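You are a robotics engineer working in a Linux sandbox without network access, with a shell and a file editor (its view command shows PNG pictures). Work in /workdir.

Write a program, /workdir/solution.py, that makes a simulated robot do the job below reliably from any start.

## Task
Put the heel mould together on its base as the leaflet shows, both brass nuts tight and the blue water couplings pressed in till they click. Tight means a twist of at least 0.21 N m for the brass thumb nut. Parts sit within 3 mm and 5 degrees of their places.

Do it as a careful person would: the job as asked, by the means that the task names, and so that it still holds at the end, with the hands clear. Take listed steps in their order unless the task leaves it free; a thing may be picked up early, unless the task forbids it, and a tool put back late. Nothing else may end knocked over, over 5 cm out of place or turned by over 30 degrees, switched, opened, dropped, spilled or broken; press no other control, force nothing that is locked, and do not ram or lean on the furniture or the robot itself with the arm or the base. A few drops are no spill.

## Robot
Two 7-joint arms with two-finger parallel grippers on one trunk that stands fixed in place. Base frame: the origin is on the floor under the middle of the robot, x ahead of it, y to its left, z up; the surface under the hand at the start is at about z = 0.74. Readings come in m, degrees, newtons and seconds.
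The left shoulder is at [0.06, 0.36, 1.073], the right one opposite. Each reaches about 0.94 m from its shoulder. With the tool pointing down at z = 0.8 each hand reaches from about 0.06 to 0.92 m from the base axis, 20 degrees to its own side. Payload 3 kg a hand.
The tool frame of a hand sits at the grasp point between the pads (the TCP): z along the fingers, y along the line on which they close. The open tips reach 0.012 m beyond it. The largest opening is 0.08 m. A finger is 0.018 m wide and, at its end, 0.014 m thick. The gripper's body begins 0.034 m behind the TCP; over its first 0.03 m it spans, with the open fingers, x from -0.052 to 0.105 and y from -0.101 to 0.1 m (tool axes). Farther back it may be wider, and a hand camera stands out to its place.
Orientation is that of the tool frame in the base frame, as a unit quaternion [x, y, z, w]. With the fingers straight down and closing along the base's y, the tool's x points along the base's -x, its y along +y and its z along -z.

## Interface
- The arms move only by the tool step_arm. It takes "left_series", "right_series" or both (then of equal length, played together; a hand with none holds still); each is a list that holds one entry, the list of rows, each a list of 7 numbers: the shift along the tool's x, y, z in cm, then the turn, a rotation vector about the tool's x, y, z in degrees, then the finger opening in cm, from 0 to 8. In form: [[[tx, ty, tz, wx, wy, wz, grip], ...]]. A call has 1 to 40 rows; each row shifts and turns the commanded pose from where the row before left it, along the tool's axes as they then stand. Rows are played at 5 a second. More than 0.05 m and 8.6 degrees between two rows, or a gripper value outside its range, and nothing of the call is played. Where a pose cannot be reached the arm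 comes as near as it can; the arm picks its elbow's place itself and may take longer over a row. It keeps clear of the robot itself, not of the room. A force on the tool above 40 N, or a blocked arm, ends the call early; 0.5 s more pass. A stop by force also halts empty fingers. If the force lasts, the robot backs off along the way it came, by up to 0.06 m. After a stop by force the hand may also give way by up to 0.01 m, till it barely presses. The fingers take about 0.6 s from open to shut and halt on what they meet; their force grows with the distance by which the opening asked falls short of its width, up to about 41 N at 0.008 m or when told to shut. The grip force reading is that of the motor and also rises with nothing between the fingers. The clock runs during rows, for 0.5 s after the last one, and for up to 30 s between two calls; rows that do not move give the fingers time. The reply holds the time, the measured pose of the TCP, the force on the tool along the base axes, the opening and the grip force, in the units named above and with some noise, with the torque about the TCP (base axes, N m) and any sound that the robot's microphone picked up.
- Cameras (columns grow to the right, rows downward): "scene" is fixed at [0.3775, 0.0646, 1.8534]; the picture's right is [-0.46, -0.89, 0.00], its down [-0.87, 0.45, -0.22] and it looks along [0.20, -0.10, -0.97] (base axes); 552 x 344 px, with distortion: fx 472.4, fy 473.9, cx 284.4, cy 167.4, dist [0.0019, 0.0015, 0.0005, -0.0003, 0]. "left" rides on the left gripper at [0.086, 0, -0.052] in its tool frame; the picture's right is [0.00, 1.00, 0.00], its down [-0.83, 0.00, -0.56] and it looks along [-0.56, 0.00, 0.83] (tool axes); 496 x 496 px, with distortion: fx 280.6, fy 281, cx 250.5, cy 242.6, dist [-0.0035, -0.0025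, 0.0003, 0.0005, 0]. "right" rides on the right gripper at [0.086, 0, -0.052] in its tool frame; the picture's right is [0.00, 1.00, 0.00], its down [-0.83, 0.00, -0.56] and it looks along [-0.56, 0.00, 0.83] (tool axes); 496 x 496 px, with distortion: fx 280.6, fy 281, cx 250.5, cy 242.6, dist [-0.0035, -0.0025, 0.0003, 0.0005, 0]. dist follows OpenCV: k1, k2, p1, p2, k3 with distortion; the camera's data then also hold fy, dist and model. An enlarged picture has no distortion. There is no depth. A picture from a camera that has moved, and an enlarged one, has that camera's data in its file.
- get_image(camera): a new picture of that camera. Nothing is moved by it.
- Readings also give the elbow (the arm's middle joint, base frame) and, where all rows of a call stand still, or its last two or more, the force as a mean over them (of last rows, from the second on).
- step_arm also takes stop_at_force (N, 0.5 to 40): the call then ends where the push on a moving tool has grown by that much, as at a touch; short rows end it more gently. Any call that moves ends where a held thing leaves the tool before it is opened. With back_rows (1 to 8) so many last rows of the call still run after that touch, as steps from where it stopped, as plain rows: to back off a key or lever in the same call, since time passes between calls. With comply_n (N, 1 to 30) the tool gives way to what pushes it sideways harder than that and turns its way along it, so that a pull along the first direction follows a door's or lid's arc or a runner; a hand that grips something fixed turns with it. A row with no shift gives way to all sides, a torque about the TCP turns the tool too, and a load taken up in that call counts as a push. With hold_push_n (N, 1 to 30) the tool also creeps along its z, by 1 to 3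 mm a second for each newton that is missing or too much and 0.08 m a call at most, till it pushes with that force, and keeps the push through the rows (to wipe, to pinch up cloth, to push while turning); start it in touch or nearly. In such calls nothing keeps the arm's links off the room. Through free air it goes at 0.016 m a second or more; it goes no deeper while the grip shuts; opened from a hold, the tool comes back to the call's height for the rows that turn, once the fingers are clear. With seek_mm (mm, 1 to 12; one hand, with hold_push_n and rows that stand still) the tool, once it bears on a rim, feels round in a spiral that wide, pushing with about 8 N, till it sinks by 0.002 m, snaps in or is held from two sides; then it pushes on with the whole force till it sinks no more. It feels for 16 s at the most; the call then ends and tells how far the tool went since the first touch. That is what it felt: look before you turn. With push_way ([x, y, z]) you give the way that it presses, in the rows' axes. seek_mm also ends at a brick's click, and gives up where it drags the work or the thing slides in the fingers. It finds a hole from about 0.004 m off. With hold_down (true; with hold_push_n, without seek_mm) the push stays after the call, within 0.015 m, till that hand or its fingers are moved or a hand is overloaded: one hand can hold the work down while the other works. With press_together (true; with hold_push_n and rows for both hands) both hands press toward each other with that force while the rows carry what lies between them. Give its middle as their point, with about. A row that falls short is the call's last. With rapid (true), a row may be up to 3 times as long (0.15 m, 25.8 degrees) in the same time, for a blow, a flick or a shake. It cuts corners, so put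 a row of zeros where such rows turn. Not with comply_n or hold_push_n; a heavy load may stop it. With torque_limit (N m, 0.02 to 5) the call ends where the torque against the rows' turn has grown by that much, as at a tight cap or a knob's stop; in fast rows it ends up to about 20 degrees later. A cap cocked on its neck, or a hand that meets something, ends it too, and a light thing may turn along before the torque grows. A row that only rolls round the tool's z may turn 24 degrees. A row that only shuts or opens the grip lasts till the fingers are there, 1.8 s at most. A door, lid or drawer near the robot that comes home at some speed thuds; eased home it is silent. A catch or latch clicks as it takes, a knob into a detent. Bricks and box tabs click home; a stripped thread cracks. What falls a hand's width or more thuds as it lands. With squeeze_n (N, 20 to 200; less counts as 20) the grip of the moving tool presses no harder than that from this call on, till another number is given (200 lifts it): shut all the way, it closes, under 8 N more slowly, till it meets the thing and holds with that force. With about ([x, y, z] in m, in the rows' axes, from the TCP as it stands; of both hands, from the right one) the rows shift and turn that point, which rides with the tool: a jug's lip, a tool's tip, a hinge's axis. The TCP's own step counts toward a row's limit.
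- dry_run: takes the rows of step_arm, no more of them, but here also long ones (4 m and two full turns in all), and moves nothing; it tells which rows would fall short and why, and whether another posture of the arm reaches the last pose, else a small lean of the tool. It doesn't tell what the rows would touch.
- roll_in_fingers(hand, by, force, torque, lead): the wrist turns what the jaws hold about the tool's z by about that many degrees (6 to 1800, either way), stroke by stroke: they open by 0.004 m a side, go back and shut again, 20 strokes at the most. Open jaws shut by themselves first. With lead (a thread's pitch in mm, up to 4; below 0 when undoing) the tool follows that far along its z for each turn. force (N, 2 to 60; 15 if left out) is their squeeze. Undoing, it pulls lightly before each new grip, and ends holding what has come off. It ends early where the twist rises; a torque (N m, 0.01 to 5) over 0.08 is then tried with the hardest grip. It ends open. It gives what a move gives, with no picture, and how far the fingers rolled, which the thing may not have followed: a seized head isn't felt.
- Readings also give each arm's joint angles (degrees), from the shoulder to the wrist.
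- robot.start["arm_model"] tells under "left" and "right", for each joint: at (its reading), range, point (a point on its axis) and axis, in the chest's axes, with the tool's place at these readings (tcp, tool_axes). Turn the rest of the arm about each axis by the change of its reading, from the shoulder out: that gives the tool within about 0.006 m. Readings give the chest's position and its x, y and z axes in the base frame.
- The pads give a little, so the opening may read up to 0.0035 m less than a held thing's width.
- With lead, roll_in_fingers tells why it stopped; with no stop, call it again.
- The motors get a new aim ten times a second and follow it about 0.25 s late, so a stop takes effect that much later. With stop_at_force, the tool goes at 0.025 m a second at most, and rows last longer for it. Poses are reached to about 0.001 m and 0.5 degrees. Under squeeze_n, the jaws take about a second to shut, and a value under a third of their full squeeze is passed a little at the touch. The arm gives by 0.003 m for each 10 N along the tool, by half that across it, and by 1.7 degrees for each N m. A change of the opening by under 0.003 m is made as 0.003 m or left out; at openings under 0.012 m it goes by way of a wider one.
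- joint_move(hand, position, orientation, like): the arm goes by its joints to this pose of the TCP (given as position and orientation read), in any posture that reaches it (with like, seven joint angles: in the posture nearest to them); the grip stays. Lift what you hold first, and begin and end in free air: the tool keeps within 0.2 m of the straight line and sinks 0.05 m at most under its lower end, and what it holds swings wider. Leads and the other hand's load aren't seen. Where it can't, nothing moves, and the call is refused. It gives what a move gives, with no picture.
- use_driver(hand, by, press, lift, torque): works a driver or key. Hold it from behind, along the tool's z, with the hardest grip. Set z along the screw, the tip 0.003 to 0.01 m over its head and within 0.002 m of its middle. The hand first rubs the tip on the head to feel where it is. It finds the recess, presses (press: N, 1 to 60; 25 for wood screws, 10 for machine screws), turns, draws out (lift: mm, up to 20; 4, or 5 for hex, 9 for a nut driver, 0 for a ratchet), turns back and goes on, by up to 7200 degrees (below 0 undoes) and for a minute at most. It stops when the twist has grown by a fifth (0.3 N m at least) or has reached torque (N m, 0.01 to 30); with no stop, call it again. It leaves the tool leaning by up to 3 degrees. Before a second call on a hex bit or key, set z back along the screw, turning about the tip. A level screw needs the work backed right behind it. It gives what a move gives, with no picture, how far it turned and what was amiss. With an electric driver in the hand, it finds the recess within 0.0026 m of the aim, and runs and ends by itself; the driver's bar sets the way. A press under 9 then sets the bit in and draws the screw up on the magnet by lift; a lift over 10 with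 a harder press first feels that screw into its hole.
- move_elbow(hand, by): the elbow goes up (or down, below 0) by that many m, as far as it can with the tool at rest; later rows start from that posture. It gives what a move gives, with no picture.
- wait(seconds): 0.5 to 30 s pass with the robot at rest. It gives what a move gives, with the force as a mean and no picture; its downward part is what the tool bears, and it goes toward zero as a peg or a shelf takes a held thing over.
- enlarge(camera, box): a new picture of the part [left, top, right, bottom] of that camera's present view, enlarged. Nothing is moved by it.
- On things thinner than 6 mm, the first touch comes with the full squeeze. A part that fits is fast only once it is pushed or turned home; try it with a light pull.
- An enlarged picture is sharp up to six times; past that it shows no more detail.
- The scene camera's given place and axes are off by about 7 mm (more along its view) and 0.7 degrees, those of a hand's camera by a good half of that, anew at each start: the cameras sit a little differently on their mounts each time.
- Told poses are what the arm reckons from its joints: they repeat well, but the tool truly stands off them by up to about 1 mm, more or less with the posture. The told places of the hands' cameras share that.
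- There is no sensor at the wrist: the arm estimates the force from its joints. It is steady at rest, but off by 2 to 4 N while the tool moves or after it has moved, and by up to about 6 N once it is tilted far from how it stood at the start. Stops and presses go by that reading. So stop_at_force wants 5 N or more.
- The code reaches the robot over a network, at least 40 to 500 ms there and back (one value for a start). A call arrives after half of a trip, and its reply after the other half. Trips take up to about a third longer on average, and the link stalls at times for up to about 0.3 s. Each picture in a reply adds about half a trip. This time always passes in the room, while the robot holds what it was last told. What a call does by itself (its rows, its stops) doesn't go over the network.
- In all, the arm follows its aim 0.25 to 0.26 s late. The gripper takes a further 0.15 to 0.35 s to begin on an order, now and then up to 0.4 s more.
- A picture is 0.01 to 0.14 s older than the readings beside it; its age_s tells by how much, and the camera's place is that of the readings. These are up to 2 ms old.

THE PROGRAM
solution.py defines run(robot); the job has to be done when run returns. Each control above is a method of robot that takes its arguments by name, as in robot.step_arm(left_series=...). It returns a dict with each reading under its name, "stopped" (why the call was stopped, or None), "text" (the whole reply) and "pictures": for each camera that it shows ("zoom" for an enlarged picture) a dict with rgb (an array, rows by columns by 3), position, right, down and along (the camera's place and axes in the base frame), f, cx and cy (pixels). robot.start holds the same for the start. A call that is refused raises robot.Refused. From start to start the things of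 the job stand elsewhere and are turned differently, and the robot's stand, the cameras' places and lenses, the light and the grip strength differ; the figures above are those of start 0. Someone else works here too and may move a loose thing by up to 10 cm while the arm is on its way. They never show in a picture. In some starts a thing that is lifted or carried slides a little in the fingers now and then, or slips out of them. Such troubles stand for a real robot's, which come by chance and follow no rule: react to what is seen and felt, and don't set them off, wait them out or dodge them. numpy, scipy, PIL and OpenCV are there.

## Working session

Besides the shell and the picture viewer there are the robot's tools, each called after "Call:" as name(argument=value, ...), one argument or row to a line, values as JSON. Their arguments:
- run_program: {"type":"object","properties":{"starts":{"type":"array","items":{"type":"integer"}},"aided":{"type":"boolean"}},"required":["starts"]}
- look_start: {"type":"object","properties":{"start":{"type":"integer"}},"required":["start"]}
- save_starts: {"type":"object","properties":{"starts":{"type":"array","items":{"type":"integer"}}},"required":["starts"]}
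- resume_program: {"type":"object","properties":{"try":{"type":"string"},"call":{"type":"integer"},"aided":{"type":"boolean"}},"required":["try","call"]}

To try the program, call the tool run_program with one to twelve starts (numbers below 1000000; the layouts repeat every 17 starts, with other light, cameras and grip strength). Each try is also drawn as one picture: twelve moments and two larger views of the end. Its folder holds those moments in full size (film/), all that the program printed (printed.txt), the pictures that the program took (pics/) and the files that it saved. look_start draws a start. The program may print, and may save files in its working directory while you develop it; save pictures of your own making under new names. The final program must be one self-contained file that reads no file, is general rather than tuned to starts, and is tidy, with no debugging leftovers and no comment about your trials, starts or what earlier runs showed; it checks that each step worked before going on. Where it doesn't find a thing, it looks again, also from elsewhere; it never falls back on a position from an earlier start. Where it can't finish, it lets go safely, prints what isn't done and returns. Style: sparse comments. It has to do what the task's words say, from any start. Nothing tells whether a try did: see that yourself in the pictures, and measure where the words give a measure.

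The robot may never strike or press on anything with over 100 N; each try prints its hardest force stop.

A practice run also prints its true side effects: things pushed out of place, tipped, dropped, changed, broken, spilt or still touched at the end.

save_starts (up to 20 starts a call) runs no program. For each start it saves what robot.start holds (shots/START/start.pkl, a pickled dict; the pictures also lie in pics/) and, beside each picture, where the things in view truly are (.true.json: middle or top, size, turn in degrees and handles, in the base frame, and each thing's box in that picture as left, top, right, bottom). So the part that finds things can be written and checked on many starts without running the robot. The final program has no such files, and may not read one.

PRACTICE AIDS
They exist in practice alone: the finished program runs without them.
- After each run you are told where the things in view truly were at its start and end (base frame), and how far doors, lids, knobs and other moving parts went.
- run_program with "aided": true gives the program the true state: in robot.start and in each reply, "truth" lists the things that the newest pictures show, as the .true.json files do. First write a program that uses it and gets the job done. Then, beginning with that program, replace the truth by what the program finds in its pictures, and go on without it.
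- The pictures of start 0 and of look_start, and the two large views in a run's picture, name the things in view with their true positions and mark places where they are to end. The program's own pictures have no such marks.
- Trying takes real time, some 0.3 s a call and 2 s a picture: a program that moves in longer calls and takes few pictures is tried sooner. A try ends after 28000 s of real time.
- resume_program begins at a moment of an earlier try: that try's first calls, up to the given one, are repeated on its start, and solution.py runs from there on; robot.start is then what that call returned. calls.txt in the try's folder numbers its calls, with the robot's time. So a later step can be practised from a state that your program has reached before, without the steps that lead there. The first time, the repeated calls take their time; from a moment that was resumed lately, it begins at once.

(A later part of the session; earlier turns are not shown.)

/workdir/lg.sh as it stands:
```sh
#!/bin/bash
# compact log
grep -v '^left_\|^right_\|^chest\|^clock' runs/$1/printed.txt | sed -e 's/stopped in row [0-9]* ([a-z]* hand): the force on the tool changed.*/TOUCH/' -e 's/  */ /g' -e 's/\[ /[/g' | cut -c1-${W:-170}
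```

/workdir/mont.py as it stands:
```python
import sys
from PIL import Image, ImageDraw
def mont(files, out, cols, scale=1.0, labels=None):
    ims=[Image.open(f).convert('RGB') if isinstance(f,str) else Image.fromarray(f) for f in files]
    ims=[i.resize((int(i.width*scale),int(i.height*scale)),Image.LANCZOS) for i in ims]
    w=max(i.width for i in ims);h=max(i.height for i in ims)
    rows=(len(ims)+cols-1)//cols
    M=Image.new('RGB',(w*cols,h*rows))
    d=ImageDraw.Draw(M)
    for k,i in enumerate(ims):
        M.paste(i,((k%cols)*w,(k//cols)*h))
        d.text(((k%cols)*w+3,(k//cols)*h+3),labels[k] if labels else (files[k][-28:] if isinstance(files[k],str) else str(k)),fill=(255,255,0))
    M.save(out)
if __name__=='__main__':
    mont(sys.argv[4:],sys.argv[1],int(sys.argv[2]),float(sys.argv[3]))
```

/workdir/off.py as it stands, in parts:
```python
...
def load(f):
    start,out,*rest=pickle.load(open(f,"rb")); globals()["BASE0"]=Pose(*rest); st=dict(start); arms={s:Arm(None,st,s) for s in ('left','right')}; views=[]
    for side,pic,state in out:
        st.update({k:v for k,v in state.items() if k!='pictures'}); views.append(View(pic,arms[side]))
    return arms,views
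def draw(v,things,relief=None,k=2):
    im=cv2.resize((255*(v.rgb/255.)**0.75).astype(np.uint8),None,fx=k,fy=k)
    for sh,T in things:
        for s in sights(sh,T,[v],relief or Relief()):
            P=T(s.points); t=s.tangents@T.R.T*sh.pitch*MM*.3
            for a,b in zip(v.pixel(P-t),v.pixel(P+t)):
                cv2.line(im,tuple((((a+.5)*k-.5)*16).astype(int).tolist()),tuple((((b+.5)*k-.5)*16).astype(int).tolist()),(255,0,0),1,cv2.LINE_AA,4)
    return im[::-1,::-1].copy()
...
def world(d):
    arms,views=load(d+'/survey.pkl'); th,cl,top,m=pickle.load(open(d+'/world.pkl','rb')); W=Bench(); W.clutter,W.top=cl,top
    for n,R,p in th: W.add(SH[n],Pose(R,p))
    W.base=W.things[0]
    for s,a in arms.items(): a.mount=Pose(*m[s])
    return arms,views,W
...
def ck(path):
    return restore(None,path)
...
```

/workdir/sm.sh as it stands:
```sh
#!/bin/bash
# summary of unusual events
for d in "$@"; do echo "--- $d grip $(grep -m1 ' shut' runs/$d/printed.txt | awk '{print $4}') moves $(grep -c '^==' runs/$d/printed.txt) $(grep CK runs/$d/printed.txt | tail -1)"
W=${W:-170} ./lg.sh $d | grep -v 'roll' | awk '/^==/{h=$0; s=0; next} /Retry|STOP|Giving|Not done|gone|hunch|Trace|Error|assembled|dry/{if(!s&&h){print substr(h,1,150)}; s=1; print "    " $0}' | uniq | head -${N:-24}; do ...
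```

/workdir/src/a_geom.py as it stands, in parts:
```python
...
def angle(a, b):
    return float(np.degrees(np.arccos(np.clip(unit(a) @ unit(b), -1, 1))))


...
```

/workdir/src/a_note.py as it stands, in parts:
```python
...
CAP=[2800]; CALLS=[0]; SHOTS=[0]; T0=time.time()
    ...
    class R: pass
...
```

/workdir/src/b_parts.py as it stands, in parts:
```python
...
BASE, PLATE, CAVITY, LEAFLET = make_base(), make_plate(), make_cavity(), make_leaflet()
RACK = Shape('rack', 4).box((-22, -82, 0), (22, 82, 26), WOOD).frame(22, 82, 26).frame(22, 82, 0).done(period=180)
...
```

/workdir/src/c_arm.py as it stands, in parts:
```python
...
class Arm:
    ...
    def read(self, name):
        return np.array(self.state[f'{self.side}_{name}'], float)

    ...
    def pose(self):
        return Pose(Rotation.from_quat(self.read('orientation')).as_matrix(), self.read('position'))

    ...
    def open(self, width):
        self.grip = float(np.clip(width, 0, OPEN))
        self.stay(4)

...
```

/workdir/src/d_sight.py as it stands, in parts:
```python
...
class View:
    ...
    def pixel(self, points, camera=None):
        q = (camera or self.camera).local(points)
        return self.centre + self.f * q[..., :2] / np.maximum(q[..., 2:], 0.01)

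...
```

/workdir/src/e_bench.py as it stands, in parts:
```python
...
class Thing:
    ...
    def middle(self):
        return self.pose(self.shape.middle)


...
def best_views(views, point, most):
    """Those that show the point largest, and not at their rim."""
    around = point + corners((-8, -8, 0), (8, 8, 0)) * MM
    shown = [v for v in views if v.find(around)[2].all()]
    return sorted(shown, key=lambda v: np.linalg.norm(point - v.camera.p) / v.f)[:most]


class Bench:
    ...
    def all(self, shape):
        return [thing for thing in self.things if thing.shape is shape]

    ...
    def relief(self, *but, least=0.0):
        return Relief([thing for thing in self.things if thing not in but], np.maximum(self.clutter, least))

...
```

Call:
resume_program(
  try="017_start34",
  call=621,
)

```text
start 34: the program ran to its end; ended at 1828 s after 346 calls; force stops 3, the hardest at 63 N; side effects: none; picture: runs/022_start34/film.png
truly, at the start (base frame, m): mould cover plate middle [0.778, 0.012, 0.748], turned -87.0 degrees; core pin middle [0.53, 0.297, 0.758], turned -72.0 degrees; cavity block middle [0.441, 0.255, 0.766], turned -45.0 degrees; cavity block middle [0.607, 0.206, 0.766], turned 114.0 degrees; brass locking block middle [0.701, 0.085, 0.761], turned 149.0 degrees; seat core middle [0.526, -0.12, 0.748], turned -84.0 degrees; guide pillar middle [0.762, 0.305, 0.792], turned -80.0 degrees; copper sprue bush middle [0.545, 0.106, 0.756], turned 67.0 degrees; core pin middle [0.717, -0.061, 0.758], turned -55.0 degrees; cavity block middle [0.55, -0.224, 0.766], turned -36.0 degrees; cavity block middle [0.499, -0.319, 0.766], turned -139.0 degrees; brass locking block middle [0.701, -0.193, 0.761], turned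 58.0 degrees; seat core middle [0.465, -0.203, 0.748], turned 34.0 degrees; guide pillar middle [0.765, -0.275, 0.792], turned -90.0 degrees; copper sprue bush middle [0.803, -0.337, 0.756], turned 126.0 degrees; brass thumb nut middle [0.418, 0.126, 0.749], turned -39.0 degrees
truly, at the end (base frame, m): mould cover plate middle [0.635, 0.005, 0.831], turned -90.0 degrees; cavity block middle [0.635, -0.041, 0.786], turned -90.0 degrees; cavity block middle [0.635, -0.012, 0.786], turned 90.0 degrees; brass locking block middle [0.635, -0.063, 0.781], turned 90.0 degrees; guide pillar middle [0.635, 0.101, 0.794], turned 91.0 degrees; copper sprue bush middle [0.635, 0.038, 0.832], turned 7.0 degrees; cavity block middle [0.635, 0.023, 0.786], turned -90.0 degrees; cavity block middle [0.635, 0.052, 0.786], turned 90.0 degrees; brass locking block middle [0.635, 0.073, 0.781], turned -90.0 degrees; guide pillar middle [0.635, -0.091, 0.794], turned -61.0 degrees; brass thumb nut middle [0.635, -0.123, 0.845], turned 141.0 degrees; water coupling middle [0.437, -0.003, 0.749], turned -21.0 degrees; brass thumb nut middle [0.635, 0.133, 0.845], turned -45.0 degrees; water coupling middle [0.734, -0.31, 0.748], turned -175.0 degrees; drilled holder middle [0.705, -0.275, 0.753], turned -90.0 degrees; left beige sandal sole middle [0.619, -0.431, 0.763], turned 179.0 degrees
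  lower [ 0.5 -0.7 -0.1] [-1.3 -1.4  0.7] None 
roll the twist at the wrist rose to the torque asked for fingers rolled: 70.0 | strokes: 3 [-0.3  0.5 -0.2] 1404.8
free- -14 -10 -17 -1 5 -8 -13 -24 | mean -0.10
undo -42 -33 -32 -27 -27 -10 -14 -3 10 -26 -38 -22 -23 -21 -17 -14 -9 -15 0 2 | mean -0.18
roll the twist at the wrist rose to the torque asked for fingers rolled: 63.0 | strokes: 3 [0.1 0.  0.7] 1459.8
free- -13 -6 -18 -11 -13 -4 0 -12 | mean -0.10
undo -42 -53 -36 -29 -8 -11 -1 -28 -36 -39 -37 -26 -33 -22 -12 -21 -17 -4 -14 -11 | mean -0.24
free+ 0 -5 -15 -11 -7 -9 -15 -25 -8 -15 | mean -0.11
on 24 14 6 31 42 54 49 37 44 43 27 20 | mean 0.33
[-0.4 -2.2 -0.4] 0.0293 [0.2 0.3 0.2]
on 9 5 29 53 41 33 34 16 18 15 10 5 | mean 0.22
[-1.1 -0.3  0.6] 0.0288 [-0.   0.3  0.2]
on 30 63 61 59 24 21 36 23 12 -17 10 49 | mean 0.31
[-3.   0.2  2.3] 0.0286 [-0.1  0.5  0.3]
on 58 47 23 22 28 27 21 7 9 56 68 64 | mean 0.36
[ 0.  -3.2  0.2] 0.0288 [-0.1  0.3  0.4]
free- -3 -12 -15 -19 -13 -9 -8 -7 | mean -0.11
undo -39 -48 -60 -27 -40 -37 -33 -21 -4 -17 -2 -7 5 -0 -0 -2 | mean -0.21
  lower [-0.1 -0.4  0.7] [ 0.9 -1.4  0.8] None 
roll the twist at the wrist rose to the torque asked for fingers rolled: 41.0 | strokes: 2 [-0.6  0.7  0.1] 1621.0
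free- 28 25 20 29 27 33 34 25 | mean 0.28
undo -8 -6 -24 -42 -13 -31 -10 -29 -10 -1 -8 6 0 2 -11 -8 5 -16 18 1 | mean -0.09
roll the twist at the wrist rose to the torque asked for fingers rolled: 88.0 | strokes: 3 [ 0.2 -0.1  0.1] 1685.4
free- 42 45 32 23 40 42 40 18 | mean 0.35
undo -28 -47 -17 -56 -94 -101 -38 -27 -18 -12 -26 -20 -7 -7 -17 -13 -4 -10 -26 -14 | mean -0.29
free+ 30 38 27 39 32 39 26 33 25 19 | mean 0.31
on -6 8 -10 -2 -12 2 2 4 0 -1 15 -6 | mean -0.00
[-1.8  4.7  1.3] 0.0 [-24.5   8.1  -3.9]
on 7 5 15 4 14 33 37 7 14 14 25 31 | mean 0.17
[-0.2 20.9 -3.3] 0.0 [-23.6  16.   -3.9]
on 27 36 29 60 29 51 12 -7 -11 -6 -6 -1 | mean 0.18
[-3.8 -1.9 -0.2] 0.0 [-26.2 -11.   -3.9]
on -4 -10 -10 10 8 17 15 20 -5 -6 -9 -12 | mean 0.01
[ 0.3 -0.5  1.4] 0.0 [-25.6 -10.   -4.1]
free- 36 45 37 28 31 20 19 29 | mean 0.31
undo -33 -9 -20 -19 -28 -21 -19 -13 -26 -22 3 -20 -12 -17 -29 -22 | mean -0.19
```

```bash
cd /workdir && ls runs/022_start34 runs/022_start34/film; awk '$2>1600' runs/022_start34/calls.txt | awk '{d=$2-p; p=$2; if (d>1.6||$4!="step_arm") print $0, "dt", d}' | head -60; grep -c . runs/022_start34/printed.txt
```

```text
runs/022_start34:
calls.txt
film
film.png
pics
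printed.txt
solution.py

runs/022_start34/film:
00_1370s.png
01_1444s.png
02_1444s.png
03_1521s.png
04_1521s.png
05_1602s.png
06_1602s.png
07_1690s.png
08_1690s.png
09_1779s.png
10_1779s.png
11_1828s.png
802 1602.1 s step_arm dt 1602.1
803 1603.8 s step_arm dt 1.7
804 1606.2 s step_arm dt 2.4
805 1621.0 s roll_in_fingers dt 14.8
815 1629.9 s step_arm dt 1.8
816 1631.8 s step_arm dt 1.9
837 1649.3 s step_arm dt 2.2
838 1651.1 s step_arm dt 1.8
839 1652.8 s step_arm dt 1.7
840 1655.0 s step_arm dt 2.2
841 1657.2 s step_arm dt 2.2
842 1659.5 s step_arm dt 2.3
843 1685.4 s roll_in_fingers dt 25.9
844 1689.8 s step_arm dt 4.4
853 1697.7 s step_arm dt 1.8
854 1699.4 s step_arm dt 1.7
875 1716.8 s step_arm dt 2
876 1718.5 s step_arm dt 1.7
877 1733.0 s roll_in_fingers dt 14.5
887 1751.0 s step_arm dt 8.6
890 1760.1 s step_arm dt 6.8
891 1761.8 s step_arm dt 1.7
927 1794.4 s step_arm dt 5.8
940 1805.3 s step_arm dt 1.8
949 1813.3 s step_arm dt 1.9
36
```

View /workdir/runs/022_start34/film.png

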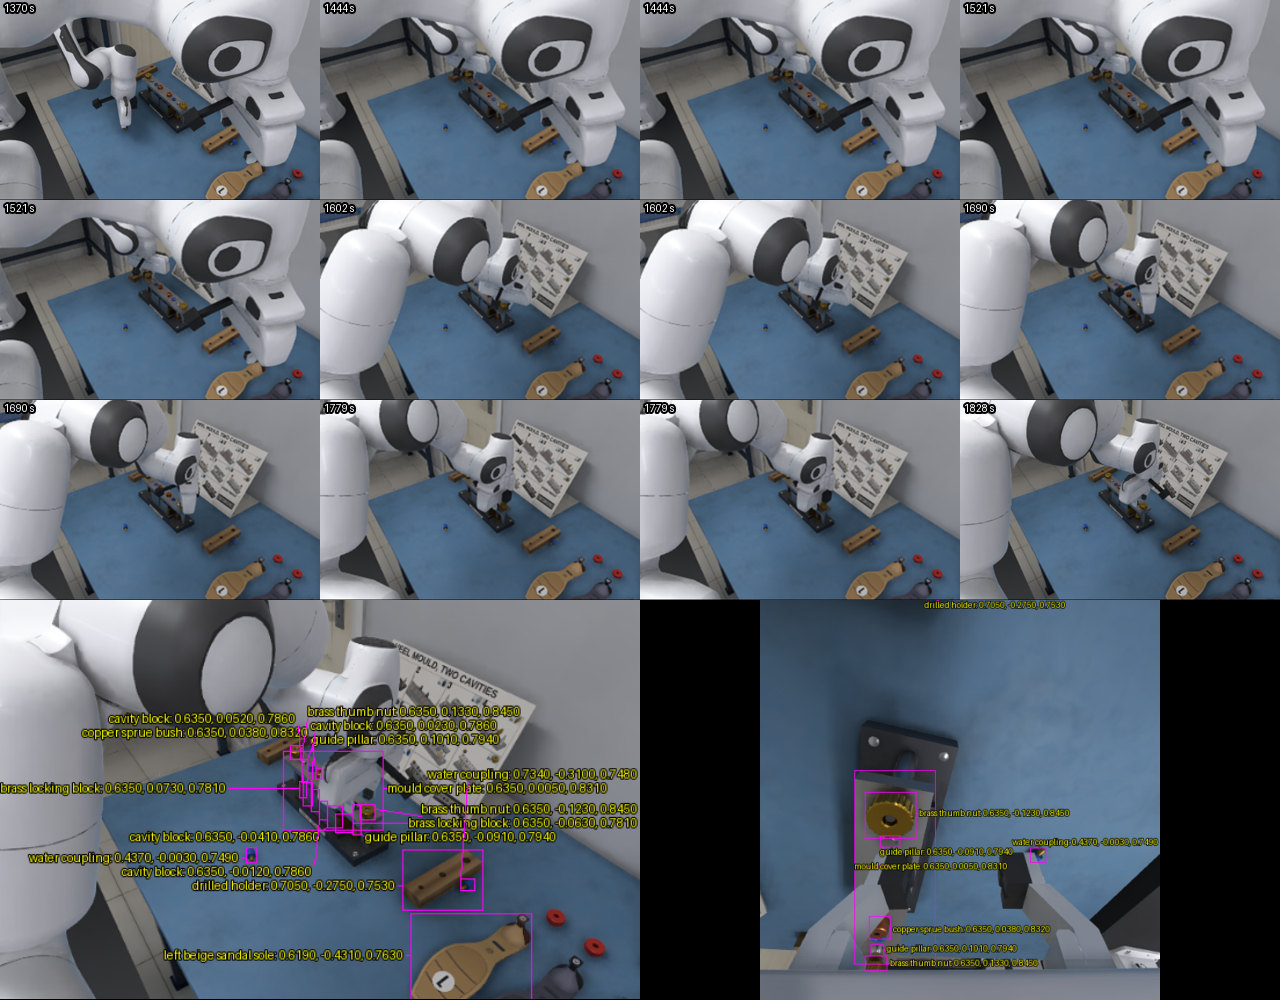

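```bash
cd /workdir
cat t8.py; cat t5.py | head -60; cat par.sh
```

```text
exec(open('off.py').read())
arms,v,W=world(sys.argv[1]); P=Planner(W,list(arms.values()))
def desc(T):
    z=T.R[:,2]; yaw=heading(T.R[:,1])-90; return f'yaw {wrap(yaw):.0f} lean {np.degrees(np.arcsin(T.R[2,0])):.0f} z {(T.p[2]-TABLE)*1e3:.0f}'
pl=W.all(PLATE)[0]; B=W.base.pose
loose=[t for t in W.things if t.shape in MAIN_STUFF]
gap=[t for t in loose if 0.04<B.local(t.middle)[0]<0.2 and abs(B.local(t.middle)[1]-B.local(pl.middle)[1])<0.16]
print('base',B.p.round(3),'plate',B.local(pl.middle).round(3),'gap',[(t.shape.name,P.can_take(t)) for t in gap])
for t in gap: W.things.remove(t)
for i in range(5):
    t0=time.time(); M=P.aside(pl)
    if M:
        m=M[0]; print('aside',m.arm.side,round(m.cost,1),desc(m.grasp),(pl.pose.local(m.grasp(PAD))/MM).round(),m.goal.pose.p.round(3),round(heading(m.goal.pose.R[:,0])),round(time.time()-t0,1)); break
    U=P.pulls(pl)
    if not U: print('no pull',P.can_take(pl),P.can_take(pl,loose),len(P.pulls(pl,loose))); break
    u=U[0]; al=pl.pose.local(u.start.p)[1]; print('pull',u.arm.side,round(u.cost,1),u.opening,desc(u.start),round(al,3),round(np.linalg.norm(u.start.p-u.end.p),3),round(time.time()-t0,1))
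    q=B.inv()@PLATE.nearest(pl.pose,B); al=B.local(u.start.p)[1]-q.p[1]
    if abs(al)<u.opening/2-.005: q=Pose(np.eye(3),(0.095,q.p[1],0))
    else:
        d=np.linalg.norm(u.start.p-u.end.p)-.005; lever=.143+abs(al)-u.opening/2-.007
        q=q.turned(turn(Z,np.sign(al)*np.degrees(d/lever)),q((0,-np.sign(al)*.143,0)))
    pl.pose=B@q; print('   now',q.p.round(3),round(heading(q.R[:,0]),1))
exec(open('off.py').read())
arms,v,W=world(sys.argv[1]); P=Planner(W,list(arms.values())); print(len(FINGERS),len(PALM))
def desc(T):
    z=T.R[:,2]; yaw=heading(T.R[:,1])-90; return f'yaw {wrap(yaw):.0f} lean {np.degrees(np.arcsin(T.R[2,0])):.0f} z {(T.p[2]-TABLE)*1e3:.0f}'
W.all(PLATE)[0].pose=Pose(np.eye(3),W.base.pose.p+(-.33,0,0))
for step in STEPS:
    todo=list(step)
    while todo:
        t0=time.time(); loose=[t for t in W.all(step[0].shape) if t.slot is None]
        M=[m for t in loose for m in P.into(t,todo)[:1]]
        if not M:
            if not loose: break
            th=loose[0]; slot=todo[0]; print('NO DIRECT',slot.name,th.middle.round(3),sum(len(b[3]) for b in P.grasps(th)),round(time.time()-t0,1))
        else:
            m=min(M,key=lambda m:m.cost); th=m.thing; slot=m.slot
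            print(slot.name,th.middle.round(3)[:2],m.arm.side,round(m.cost,1),desc(m.grasp),'>',desc(m.goal@squared(th.shape,th.pose).inv()@m.grasp),round(time.time()-t0,1))
        th.pose,th.slot=P.place_of(slot),slot; todo.remove(slot)
#!/bin/bash
# par.sh script prefix starts... : runs two at a time, output in v/oN.txt
sc=$1; pre=$2; shift 2
printf "%s\n" "$@" | OMP_NUM_THREADS=1 xargs -P2 -I{} sh -c "python3 $sc runs/${pre}_start{} > v/o{}.txt 2>&1"
```

```bash
cd /workdir && N=60 ./sm.sh 020_start57; W=200 ./lg.sh 020_start57 | grep -n 'pillar' | head -50
```

```text
--- 020_start57 grip 44.3 moves 14 CK ck_999.8.pkl real 900
== cavity block [0.523 -0.078 0.767] to cavity block at -18 mm right 1.73 yaw 99 lean 25 z 45.8 > yaw -90 lean 25 z 65.3 clock 284.8
    Retrying: no grip is found on the cavity block
== cavity block [0.606 0.18 0.766] to cavity block at +47 mm left 2.15 yaw -57 lean 8 z 30.9 > yaw 90 lean 8 z 50.5 clock 463.3
    Retrying: the cavity block is not where it was
== locking block [0.739 -0.004 0.761] to locking block at -69 mm right 2.04 yaw 175 lean 0 z 38.4 > yaw 90 lean 0 z 58.2 clock 528.4
     STOP stopped in row 6 (right hand): the held thing left the tool; the commanded pose is now the measured one 0.04 [0.745 -0.004 0.801] 
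    Retrying: the right hand was stopped in row 6 (right hand): the held thing left the tool; the commanded pose is now the measured one
    Retrying: the locking block slipped out
== guide pillar [0.814 -0.292 0.793] to guide pillar at -96 mm right 0.07 yaw 15 lean 0 z 94.4 > yaw -49 lean 0 z 95.5 clock 724.7
     STOP stopped in row 12 (right hand): the held thing left the tool; the commanded pose is now the measured one 0.0 [0.544 -0.12 0.892] 
    Retrying: the guide pillar slipped out
    Retrying: no grip is found on the guide pillar
    Giving up: too many tries
    Not done: guide pillar at +96 mm, guide pillar at -96 mm, cover plate, thumb nut at +128 mm, thumb nut at -128 mm, sprue bush at +32 mm, sprue bush at -32 mm, water coupl
6: pillar? [0.8136 -0.2915 0.7449] 0.81 0.97 8.72
7: pillar? [0.697 -0.2682 0.7447] 0.09 0.1 -7.98
8: pillar? [0.8748 0.2686 0.7442] 0.71 0.5 2.96
9: pillar? [0.7547 0.2677 0.7442] 0.06 0.03 -8.9
203:== guide pillar [0.814 -0.292 0.793] to guide pillar at -96 mm right 0.07 yaw 15 lean 0 z 94.4 > yaw -49 lean 0 z 95.5 clock 724.7
208:Retrying: the guide pillar slipped out
210: no guide pillar [0.696 0.3656 0.788 ] 0 0.38 0.5 -0.7 0.0 False
211: no guide pillar [0.6045 -0.1207 0.788 ] 0 0.23 0.94 0.64 0.23 True
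212: no guide pillar [0.6505 0.0678 0.8109] 0 0.35 0.5 -1.28 0.63 True
213: no guide pillar [0.6743 0.1612 0.8073] 0 0.33 0.5 -1.46 0.48 True
214: no guide pillar [0.6433 0.0425 0.8025] 0 0.25 0.5 -2.93 0.53 True
215: no guide pillar [0.6591 0.0943 0.809 ] 1 0.08 0.5 -4.27 0.67 True
216: pillar? [0.8137 -0.2915 0.7448] 0.15 0.08 -7.55
217: pillar? [0.6965 -0.2681 0.7447] 0.05 0.03 -8.65
218: pillar? [0.8758 0.268 0.7447] 0.8 0.5 3.37
219: pillar? [0.7547 0.2673 0.7443] 0.15 0.16 -6.03
221:Retrying: no grip is found on the guide pillar
223: pillar? [0.8754 0.2688 0.7443] 0.79 0.96 4.11
224: pillar? [0.7554 0.2674 0.7442] 0.05 0.07 -8.28
226:Retrying: no grip is found on the guide pillar
228: pillar? [0.8744 0.2693 0.7443] 0.72 0.96 5.75
229: pillar? [0.7555 0.2674 0.7439] 0.05 0.07 -8.42
231:Retrying: no grip is found on the guide pillar
233: pillar? [0.8754 0.2688 0.7443] 0.71 0.96 3.53
234: pillar? [0.7554 0.2673 0.7443] 0.04 0.3 -6.19
236:Retrying: no grip is found on the guide pillar
238: pillar? [0.8752 0.2688 0.7447] 0.81 0.96 5.63
239: pillar? [0.7554 0.2669 0.744 ] 0.04 0.25 -6.64
241:Retrying: no grip is found on the guide pillar
243: pillar? [0.8755 0.269 0.7444] 0.76 0.96 5.35
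244: pillar? [0.7553 0.2678 0.7442] 0.03 0.3 -6.37
246:Retrying: no grip is found on the guide pillar
248: pillar? [0.8754 0.2689 0.7443] 0.78 0.96 5.45
249: pillar? [0.7553 0.2674 0.744 ] 0.03 0.25 -6.71
251:Retrying: no grip is found on the guide pillar
253: pillar? [0.8755 0.269 0.7444] 0.74 0.96 5.23
254: pillar? [0.7554 0.268 0.7442] 0.03 0.25 -6.79
256:Retrying: no grip is found on the guide pillar
258: pillar? [0.8754 0.2689 0.7445] 0.75 0.96 5.25
259: pillar? [0.7554 0.2675 0.7443] 0.03 0.3 -6.36
261:Retrying: no grip is found on the guide pillar
263: pillar? [0.8753 0.2689 0.7445] 0.77 0.96 5.26
264: pillar? [0.7553 0.2678 0.7441] 0.04 0.3 -6.22
267:Not done: guide pillar at +96 mm, guide pillar at -96 mm, cover plate, thumb nut at +128 mm, thumb nut at -128 mm, sprue bush at +32 mm, sprue bush at -32 mm, water coupling at +64 mm, water coupling 
```

```bash
cd /workdir && ls runs/020_start57/ck_* | tr '\n' ' '; cat > t10.py <<'E'
exec(open('off.py').read())
job=ck('020_start57/ck_999.8.pkl'); W=job.bench
for t in W.things: print(t.shape.name,t.middle.round(3),t.slot and t.slot.name)
m=W.relief().map; im=cv2.applyColorMap(np.clip(m*2200,0,255).astype(np.uint8),cv2.COLORMAP_TURBO)[...,::-1].copy(); im[cv2.resize(W.top,m.shape[::-1])==0]//=2
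mont([im[::-1,::-1].copy()],'v/a.png',1,0.7)
E
python3 t10.py
```

```text
runs/020_start57/ck_164.5.pkl runs/020_start57/ck_208.1.pkl runs/020_start57/ck_248.7.pkl runs/020_start57/ck_284.8.pkl runs/020_start57/ck_330.6.pkl runs/020_start57/ck_416.1.pkl runs/020_start57/ck_463.3.pkl runs/020_start57/ck_473.9.pkl runs/020_start57/ck_483.2.pkl runs/020_start57/ck_528.4.pkl runs/020_start57/ck_553.1.pkl runs/020_start57/ck_555.5.pkl runs/020_start57/ck_566.1.pkl runs/020_start57/ck_609.8.pkl runs/020_start57/ck_654.6.pkl runs/020_start57/ck_687.4.pkl runs/020_start57/ck_724.7.pkl runs/020_start57/ck_750.2.pkl runs/020_start57/ck_890.5.pkl runs/020_start57/ck_908.7.pkl runs/020_start57/ck_919.3.pkl runs/020_start57/ck_930.8.pkl runs/020_start57/ck_942.4.pkl runs/020_start57/ck_953.8.pkl runs/020_start57/ck_965.3.pkl runs/020_start57/ck_976.7.pkl runs/020_start57/ck_988.3.pkl runs/020_start57/ck_999.8.pkl base [0.684 0.005 0.796] None
leaflet [0.879 0.004 0.74 ] None
rack [ 0.755 -0.28   0.754] None
rack [0.815 0.268 0.753] None
thumb nut [ 0.542 -0.305  0.749] None
thumb nut [0.459 0.058 0.749] None
sprue bush [ 0.599 -0.066  0.757] None
water coupling [ 0.623 -0.12   0.749] None
water coupling [0.474 0.193 0.748] None
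sprue bush [0.801 0.24  0.762] None
cover plate [ 0.325 -0.005  0.748] None
core pin [0.684 0.037 0.764] core pin at +32 mm
core pin [ 0.684 -0.028  0.764] core pin at -32 mm
cavity block [0.684 0.022 0.786] cavity block at +18 mm
cavity block [ 0.684 -0.013  0.786] cavity block at -18 mm
cavity block [ 0.684 -0.042  0.786] cavity block at -47 mm
cavity block [0.684 0.051 0.786] cavity block at +47 mm
locking block [0.684 0.073 0.781] locking block at +69 mm
locking block [ 0.684 -0.064  0.781] locking block at -69 mm
seat core [ 0.684 -0.028  0.815] seat core at -32 mm
seat core [0.684 0.037 0.815] seat core at +32 mm
guide pillar [0.875 0.269 0.793] None
guide pillar [0.875 0.269 0.792] None
```

View /workdir/v/a.png

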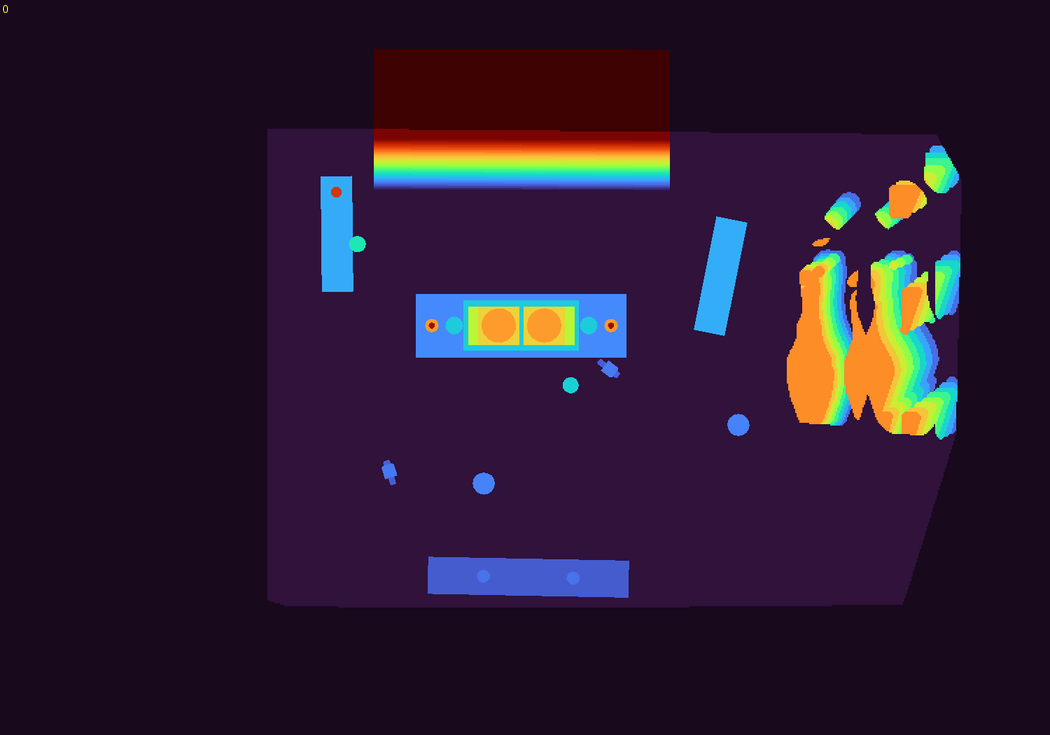

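View /workdir/runs/020_start57/film.png

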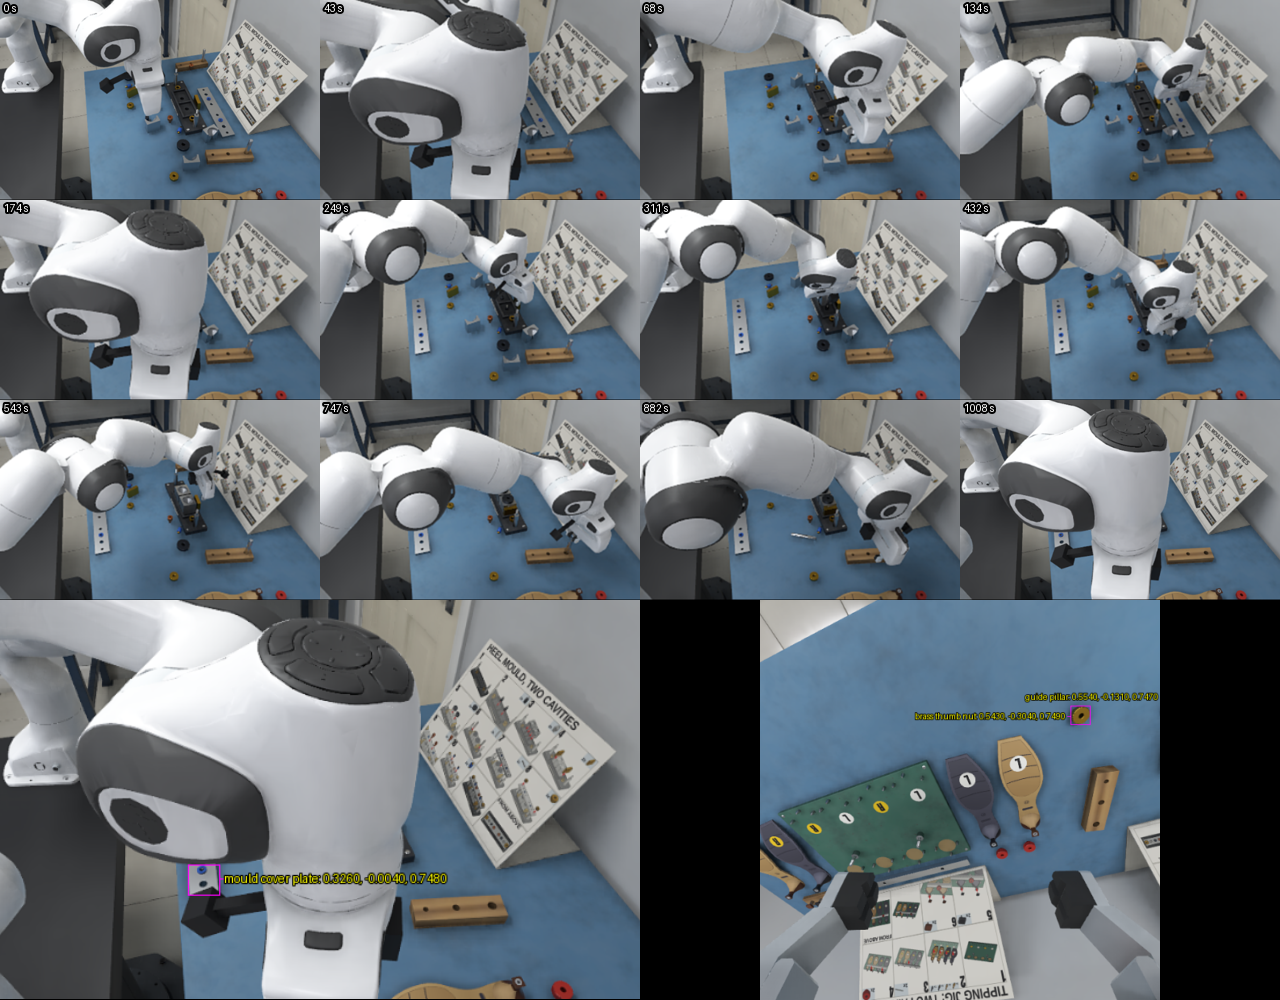

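```bash
cd /workdir && ls shots | tr '\n' ' '; ls shots/6 shots/6/* | head -20; python3 - <<'E'
import json,glob
d=json.load(open(glob.glob('shots/6/**/*scene.true.json',recursive=True)[0])); print(type(d), (d if isinstance(d,list) else list(d.items()))[:2])
E
cat > t10.py <<'E'
exec(open('off.py').read())
arms,v,W=world('runs/012_start40')
for t in W.things: print(t.shape.name,t.middle.round(3),int(angle(t.pose.R[:,2],Z)))
ims=[]
for r in W.all(RACK):
    for vv in best_views(v,r.middle,2): 
        im=draw(vv,[(t.shape,t.pose) for t in W.things if t.shape is not LEAFLET],None,3); u=(495-vv.pixel(r.middle))*3
        ims.append(cv2.getRectSubPix(im,(700,700),(float(u[0]),float(u[1]))))
mont(ims,'v/a.png',2,0.8)
E
python3 t10.py
```

```text
0 1 10 1002 11 12 13 14 15 16 17 19 2 25 3 30 36 4 5 6 7 8 9 shots/6/start.pkl

shots/6:
pics
start.pkl

shots/6/pics:
000_left.json
000_left.png
000_left.true.json
000_right.json
000_right.png
000_right.true.json
000_scene.json
000_scene.png
000_scene.true.json
<class 'dict'> [('time_s', 0.0), ('things', [{'name': 'mould cover plate', 'centre': [0.8, -0.053, 0.748], 'size': [0.286, 0.052, 0.016], 'yaw': -91.0, 'tilt': 0, 'foot_top_z': [0.74, 0.756], 'box': [220, 162, 262, 205]}, {'name': 'core pin', 'centre': [0.575, 0.019, 0.758], 'size': [0.016, 0.016, 0.036], 'yaw': -110.0, 'tilt': 0, 'foot_top_z': [0.74, 0.776], 'box': [289, 196, 294, 206]}, {'name': 'cavity block', 'centre': [0.524, -0.078, 0.766], 'size': [0.029, 0.054, 0.052], 'yaw': -81.0, 'tilt': 0, 'foot_top_z': [0.74, 0.792], 'box': [305, 178, 321, 195]}, {'name': 'cavity block', 'centre': [0.606, 0.18, 0.766], 'size': [0.029, 0.054, 0.052], 'yaw': -57.0, 'tilt': 0, 'foot_top_z': [0.74, 0.792], 'box': [259, 213, 277, 233]}, {'name': 'brass locking block', 'centre': [0.483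, 0.133, 0.761], 'size': [0.014, 0.054, 0.042], 'yaw': 115.0, 'tilt': 0, 'foot_top_z': [0.74, 0.782], 'box': [299, 216, 316, 230]}, {'name': 'seat core', 'centre': [0.486, 0.258, 0.748], 'size': [0.048, 0.048, 0.016], 'yaw': -97.0, 'tilt': 0, 'foot_top_z': [0.74, 0.757], 'box': [288, 243, 303, 256]}, {'name': 'guide pillar', 'centre': [0.875, 0.269, 0.792], 'size': [0.014, 0.014, 0.096], 'yaw': -89.0, 'tilt': 0, 'foot_top_z': [0.744, 0.84], 'box': [179, 205, 186, 225]}, {'name': 'copper sprue bush', 'centre': [0.801, 0.24, 0.762], 'size': [0.022, 0.022, 0.033], 'yaw': -103.0, 'tilt': 5, 'foot_top_z': [0.744, 0.779], 'box': [204, 218, 211, 225]}, {'name': 'core pin', 'centre': [0.512, -0.032, 0.758], 'size': [0.016, 0.016, 0.036], 'yaw': 4.0, 'tilt': 0, 'foot_top_z': [0.74, 0.776], 'box': [310, 191, 314, 201]}, {'name': 'cavity block', 'centre': [0.61, -0.278, 0.766], 'size': [0.029, 0.054, 0.052], 'yaw': -99.0, 'tilt': 0, 'foot_top_z': [0.74, 0.792], 'box': [298, 148, 313, 166]}, {'name': 'cavity block', 'centre': [0.724, -0.178, 0.766], 'size': [0.029, 0.054, 0.052], 'yaw': 105.0, 'tilt': 0, 'foot_top_z': [0.74, 0.792], 'box': [265, 162, 273, 172]}, {'name': 'brass locking block', 'centre': [0.74, -0.003, 0.761], 'size': [0.014, 0.054, 0.042], 'yaw': 175.0, 'tilt': 0, 'foot_top_z': [0.74, 0.782], 'box': [246, 180, 256, 196]}, {'name': 'seat core', 'centre': [0.614, -0.192, 0.748], 'size': [0.048, 0.048, 0.016], 'yaw': 121.0, 'tilt': 0, 'foot_top_z': [0.74, 0.757], 'box': [293, 167, 305, 176]}, {'name': 'guide pillar', 'centre': [0.815, -0.291, 0.792], 'size': [0.014, 0.014, 0.096], 'yaw': -101.0, 'tilt': 0, 'foot_top_z': [0.744, 0.84], 'box': [259, 133, 262, 149]}, {'name': 'copper sprue bush', 'centre': [0.6, -0.065, 0.756], 'size': [0.022, 0.022, 0.033], 'yaw': 31.0,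 'tilt': 0, 'foot_top_z': [0.74, 0.773], 'box': [289, 182, 295, 191]}, {'name': 'brass thumb nut', 'centre': [0.459, 0.059, 0.749], 'size': [0.03, 0.03, 0.019], 'yaw': -43.0, 'tilt': 0, 'foot_top_z': [0.74, 0.759], 'box': [315, 211, 324, 219]}])]
base [0.686 0.004 0.796] 0
leaflet [0.876 0.004 0.74 ] 0
rack [ 0.757 -0.281  0.754] 0
rack [0.816 0.268 0.754] 0
cover plate [ 0.801 -0.054  0.748] 0
guide pillar [ 0.816 -0.293  0.793] 0
guide pillar [0.875 0.268 0.793] 0
cavity block [ 0.525 -0.079  0.766] 0
cavity block [ 0.724 -0.18   0.766] 0
cavity block [0.607 0.179 0.766] 0
cavity block [ 0.611 -0.28   0.766] 0
seat core [0.487 0.257 0.749] 0
seat core [ 0.615 -0.194  0.748] 0
locking block [ 0.741 -0.005  0.76 ] 0
locking block [0.484 0.132 0.761] 0
thumb nut [ 0.544 -0.306  0.749] 0
thumb nut [0.461 0.058 0.749] 0
sprue bush [ 0.601 -0.067  0.756] 0
water coupling [ 0.625 -0.121  0.748] 89
water coupling [0.475 0.192 0.749] 89
core pin [0.575 0.018 0.758] 0
core pin [ 0.513 -0.033  0.758] 0
sprue bush [0.801 0.239 0.763] 5
```

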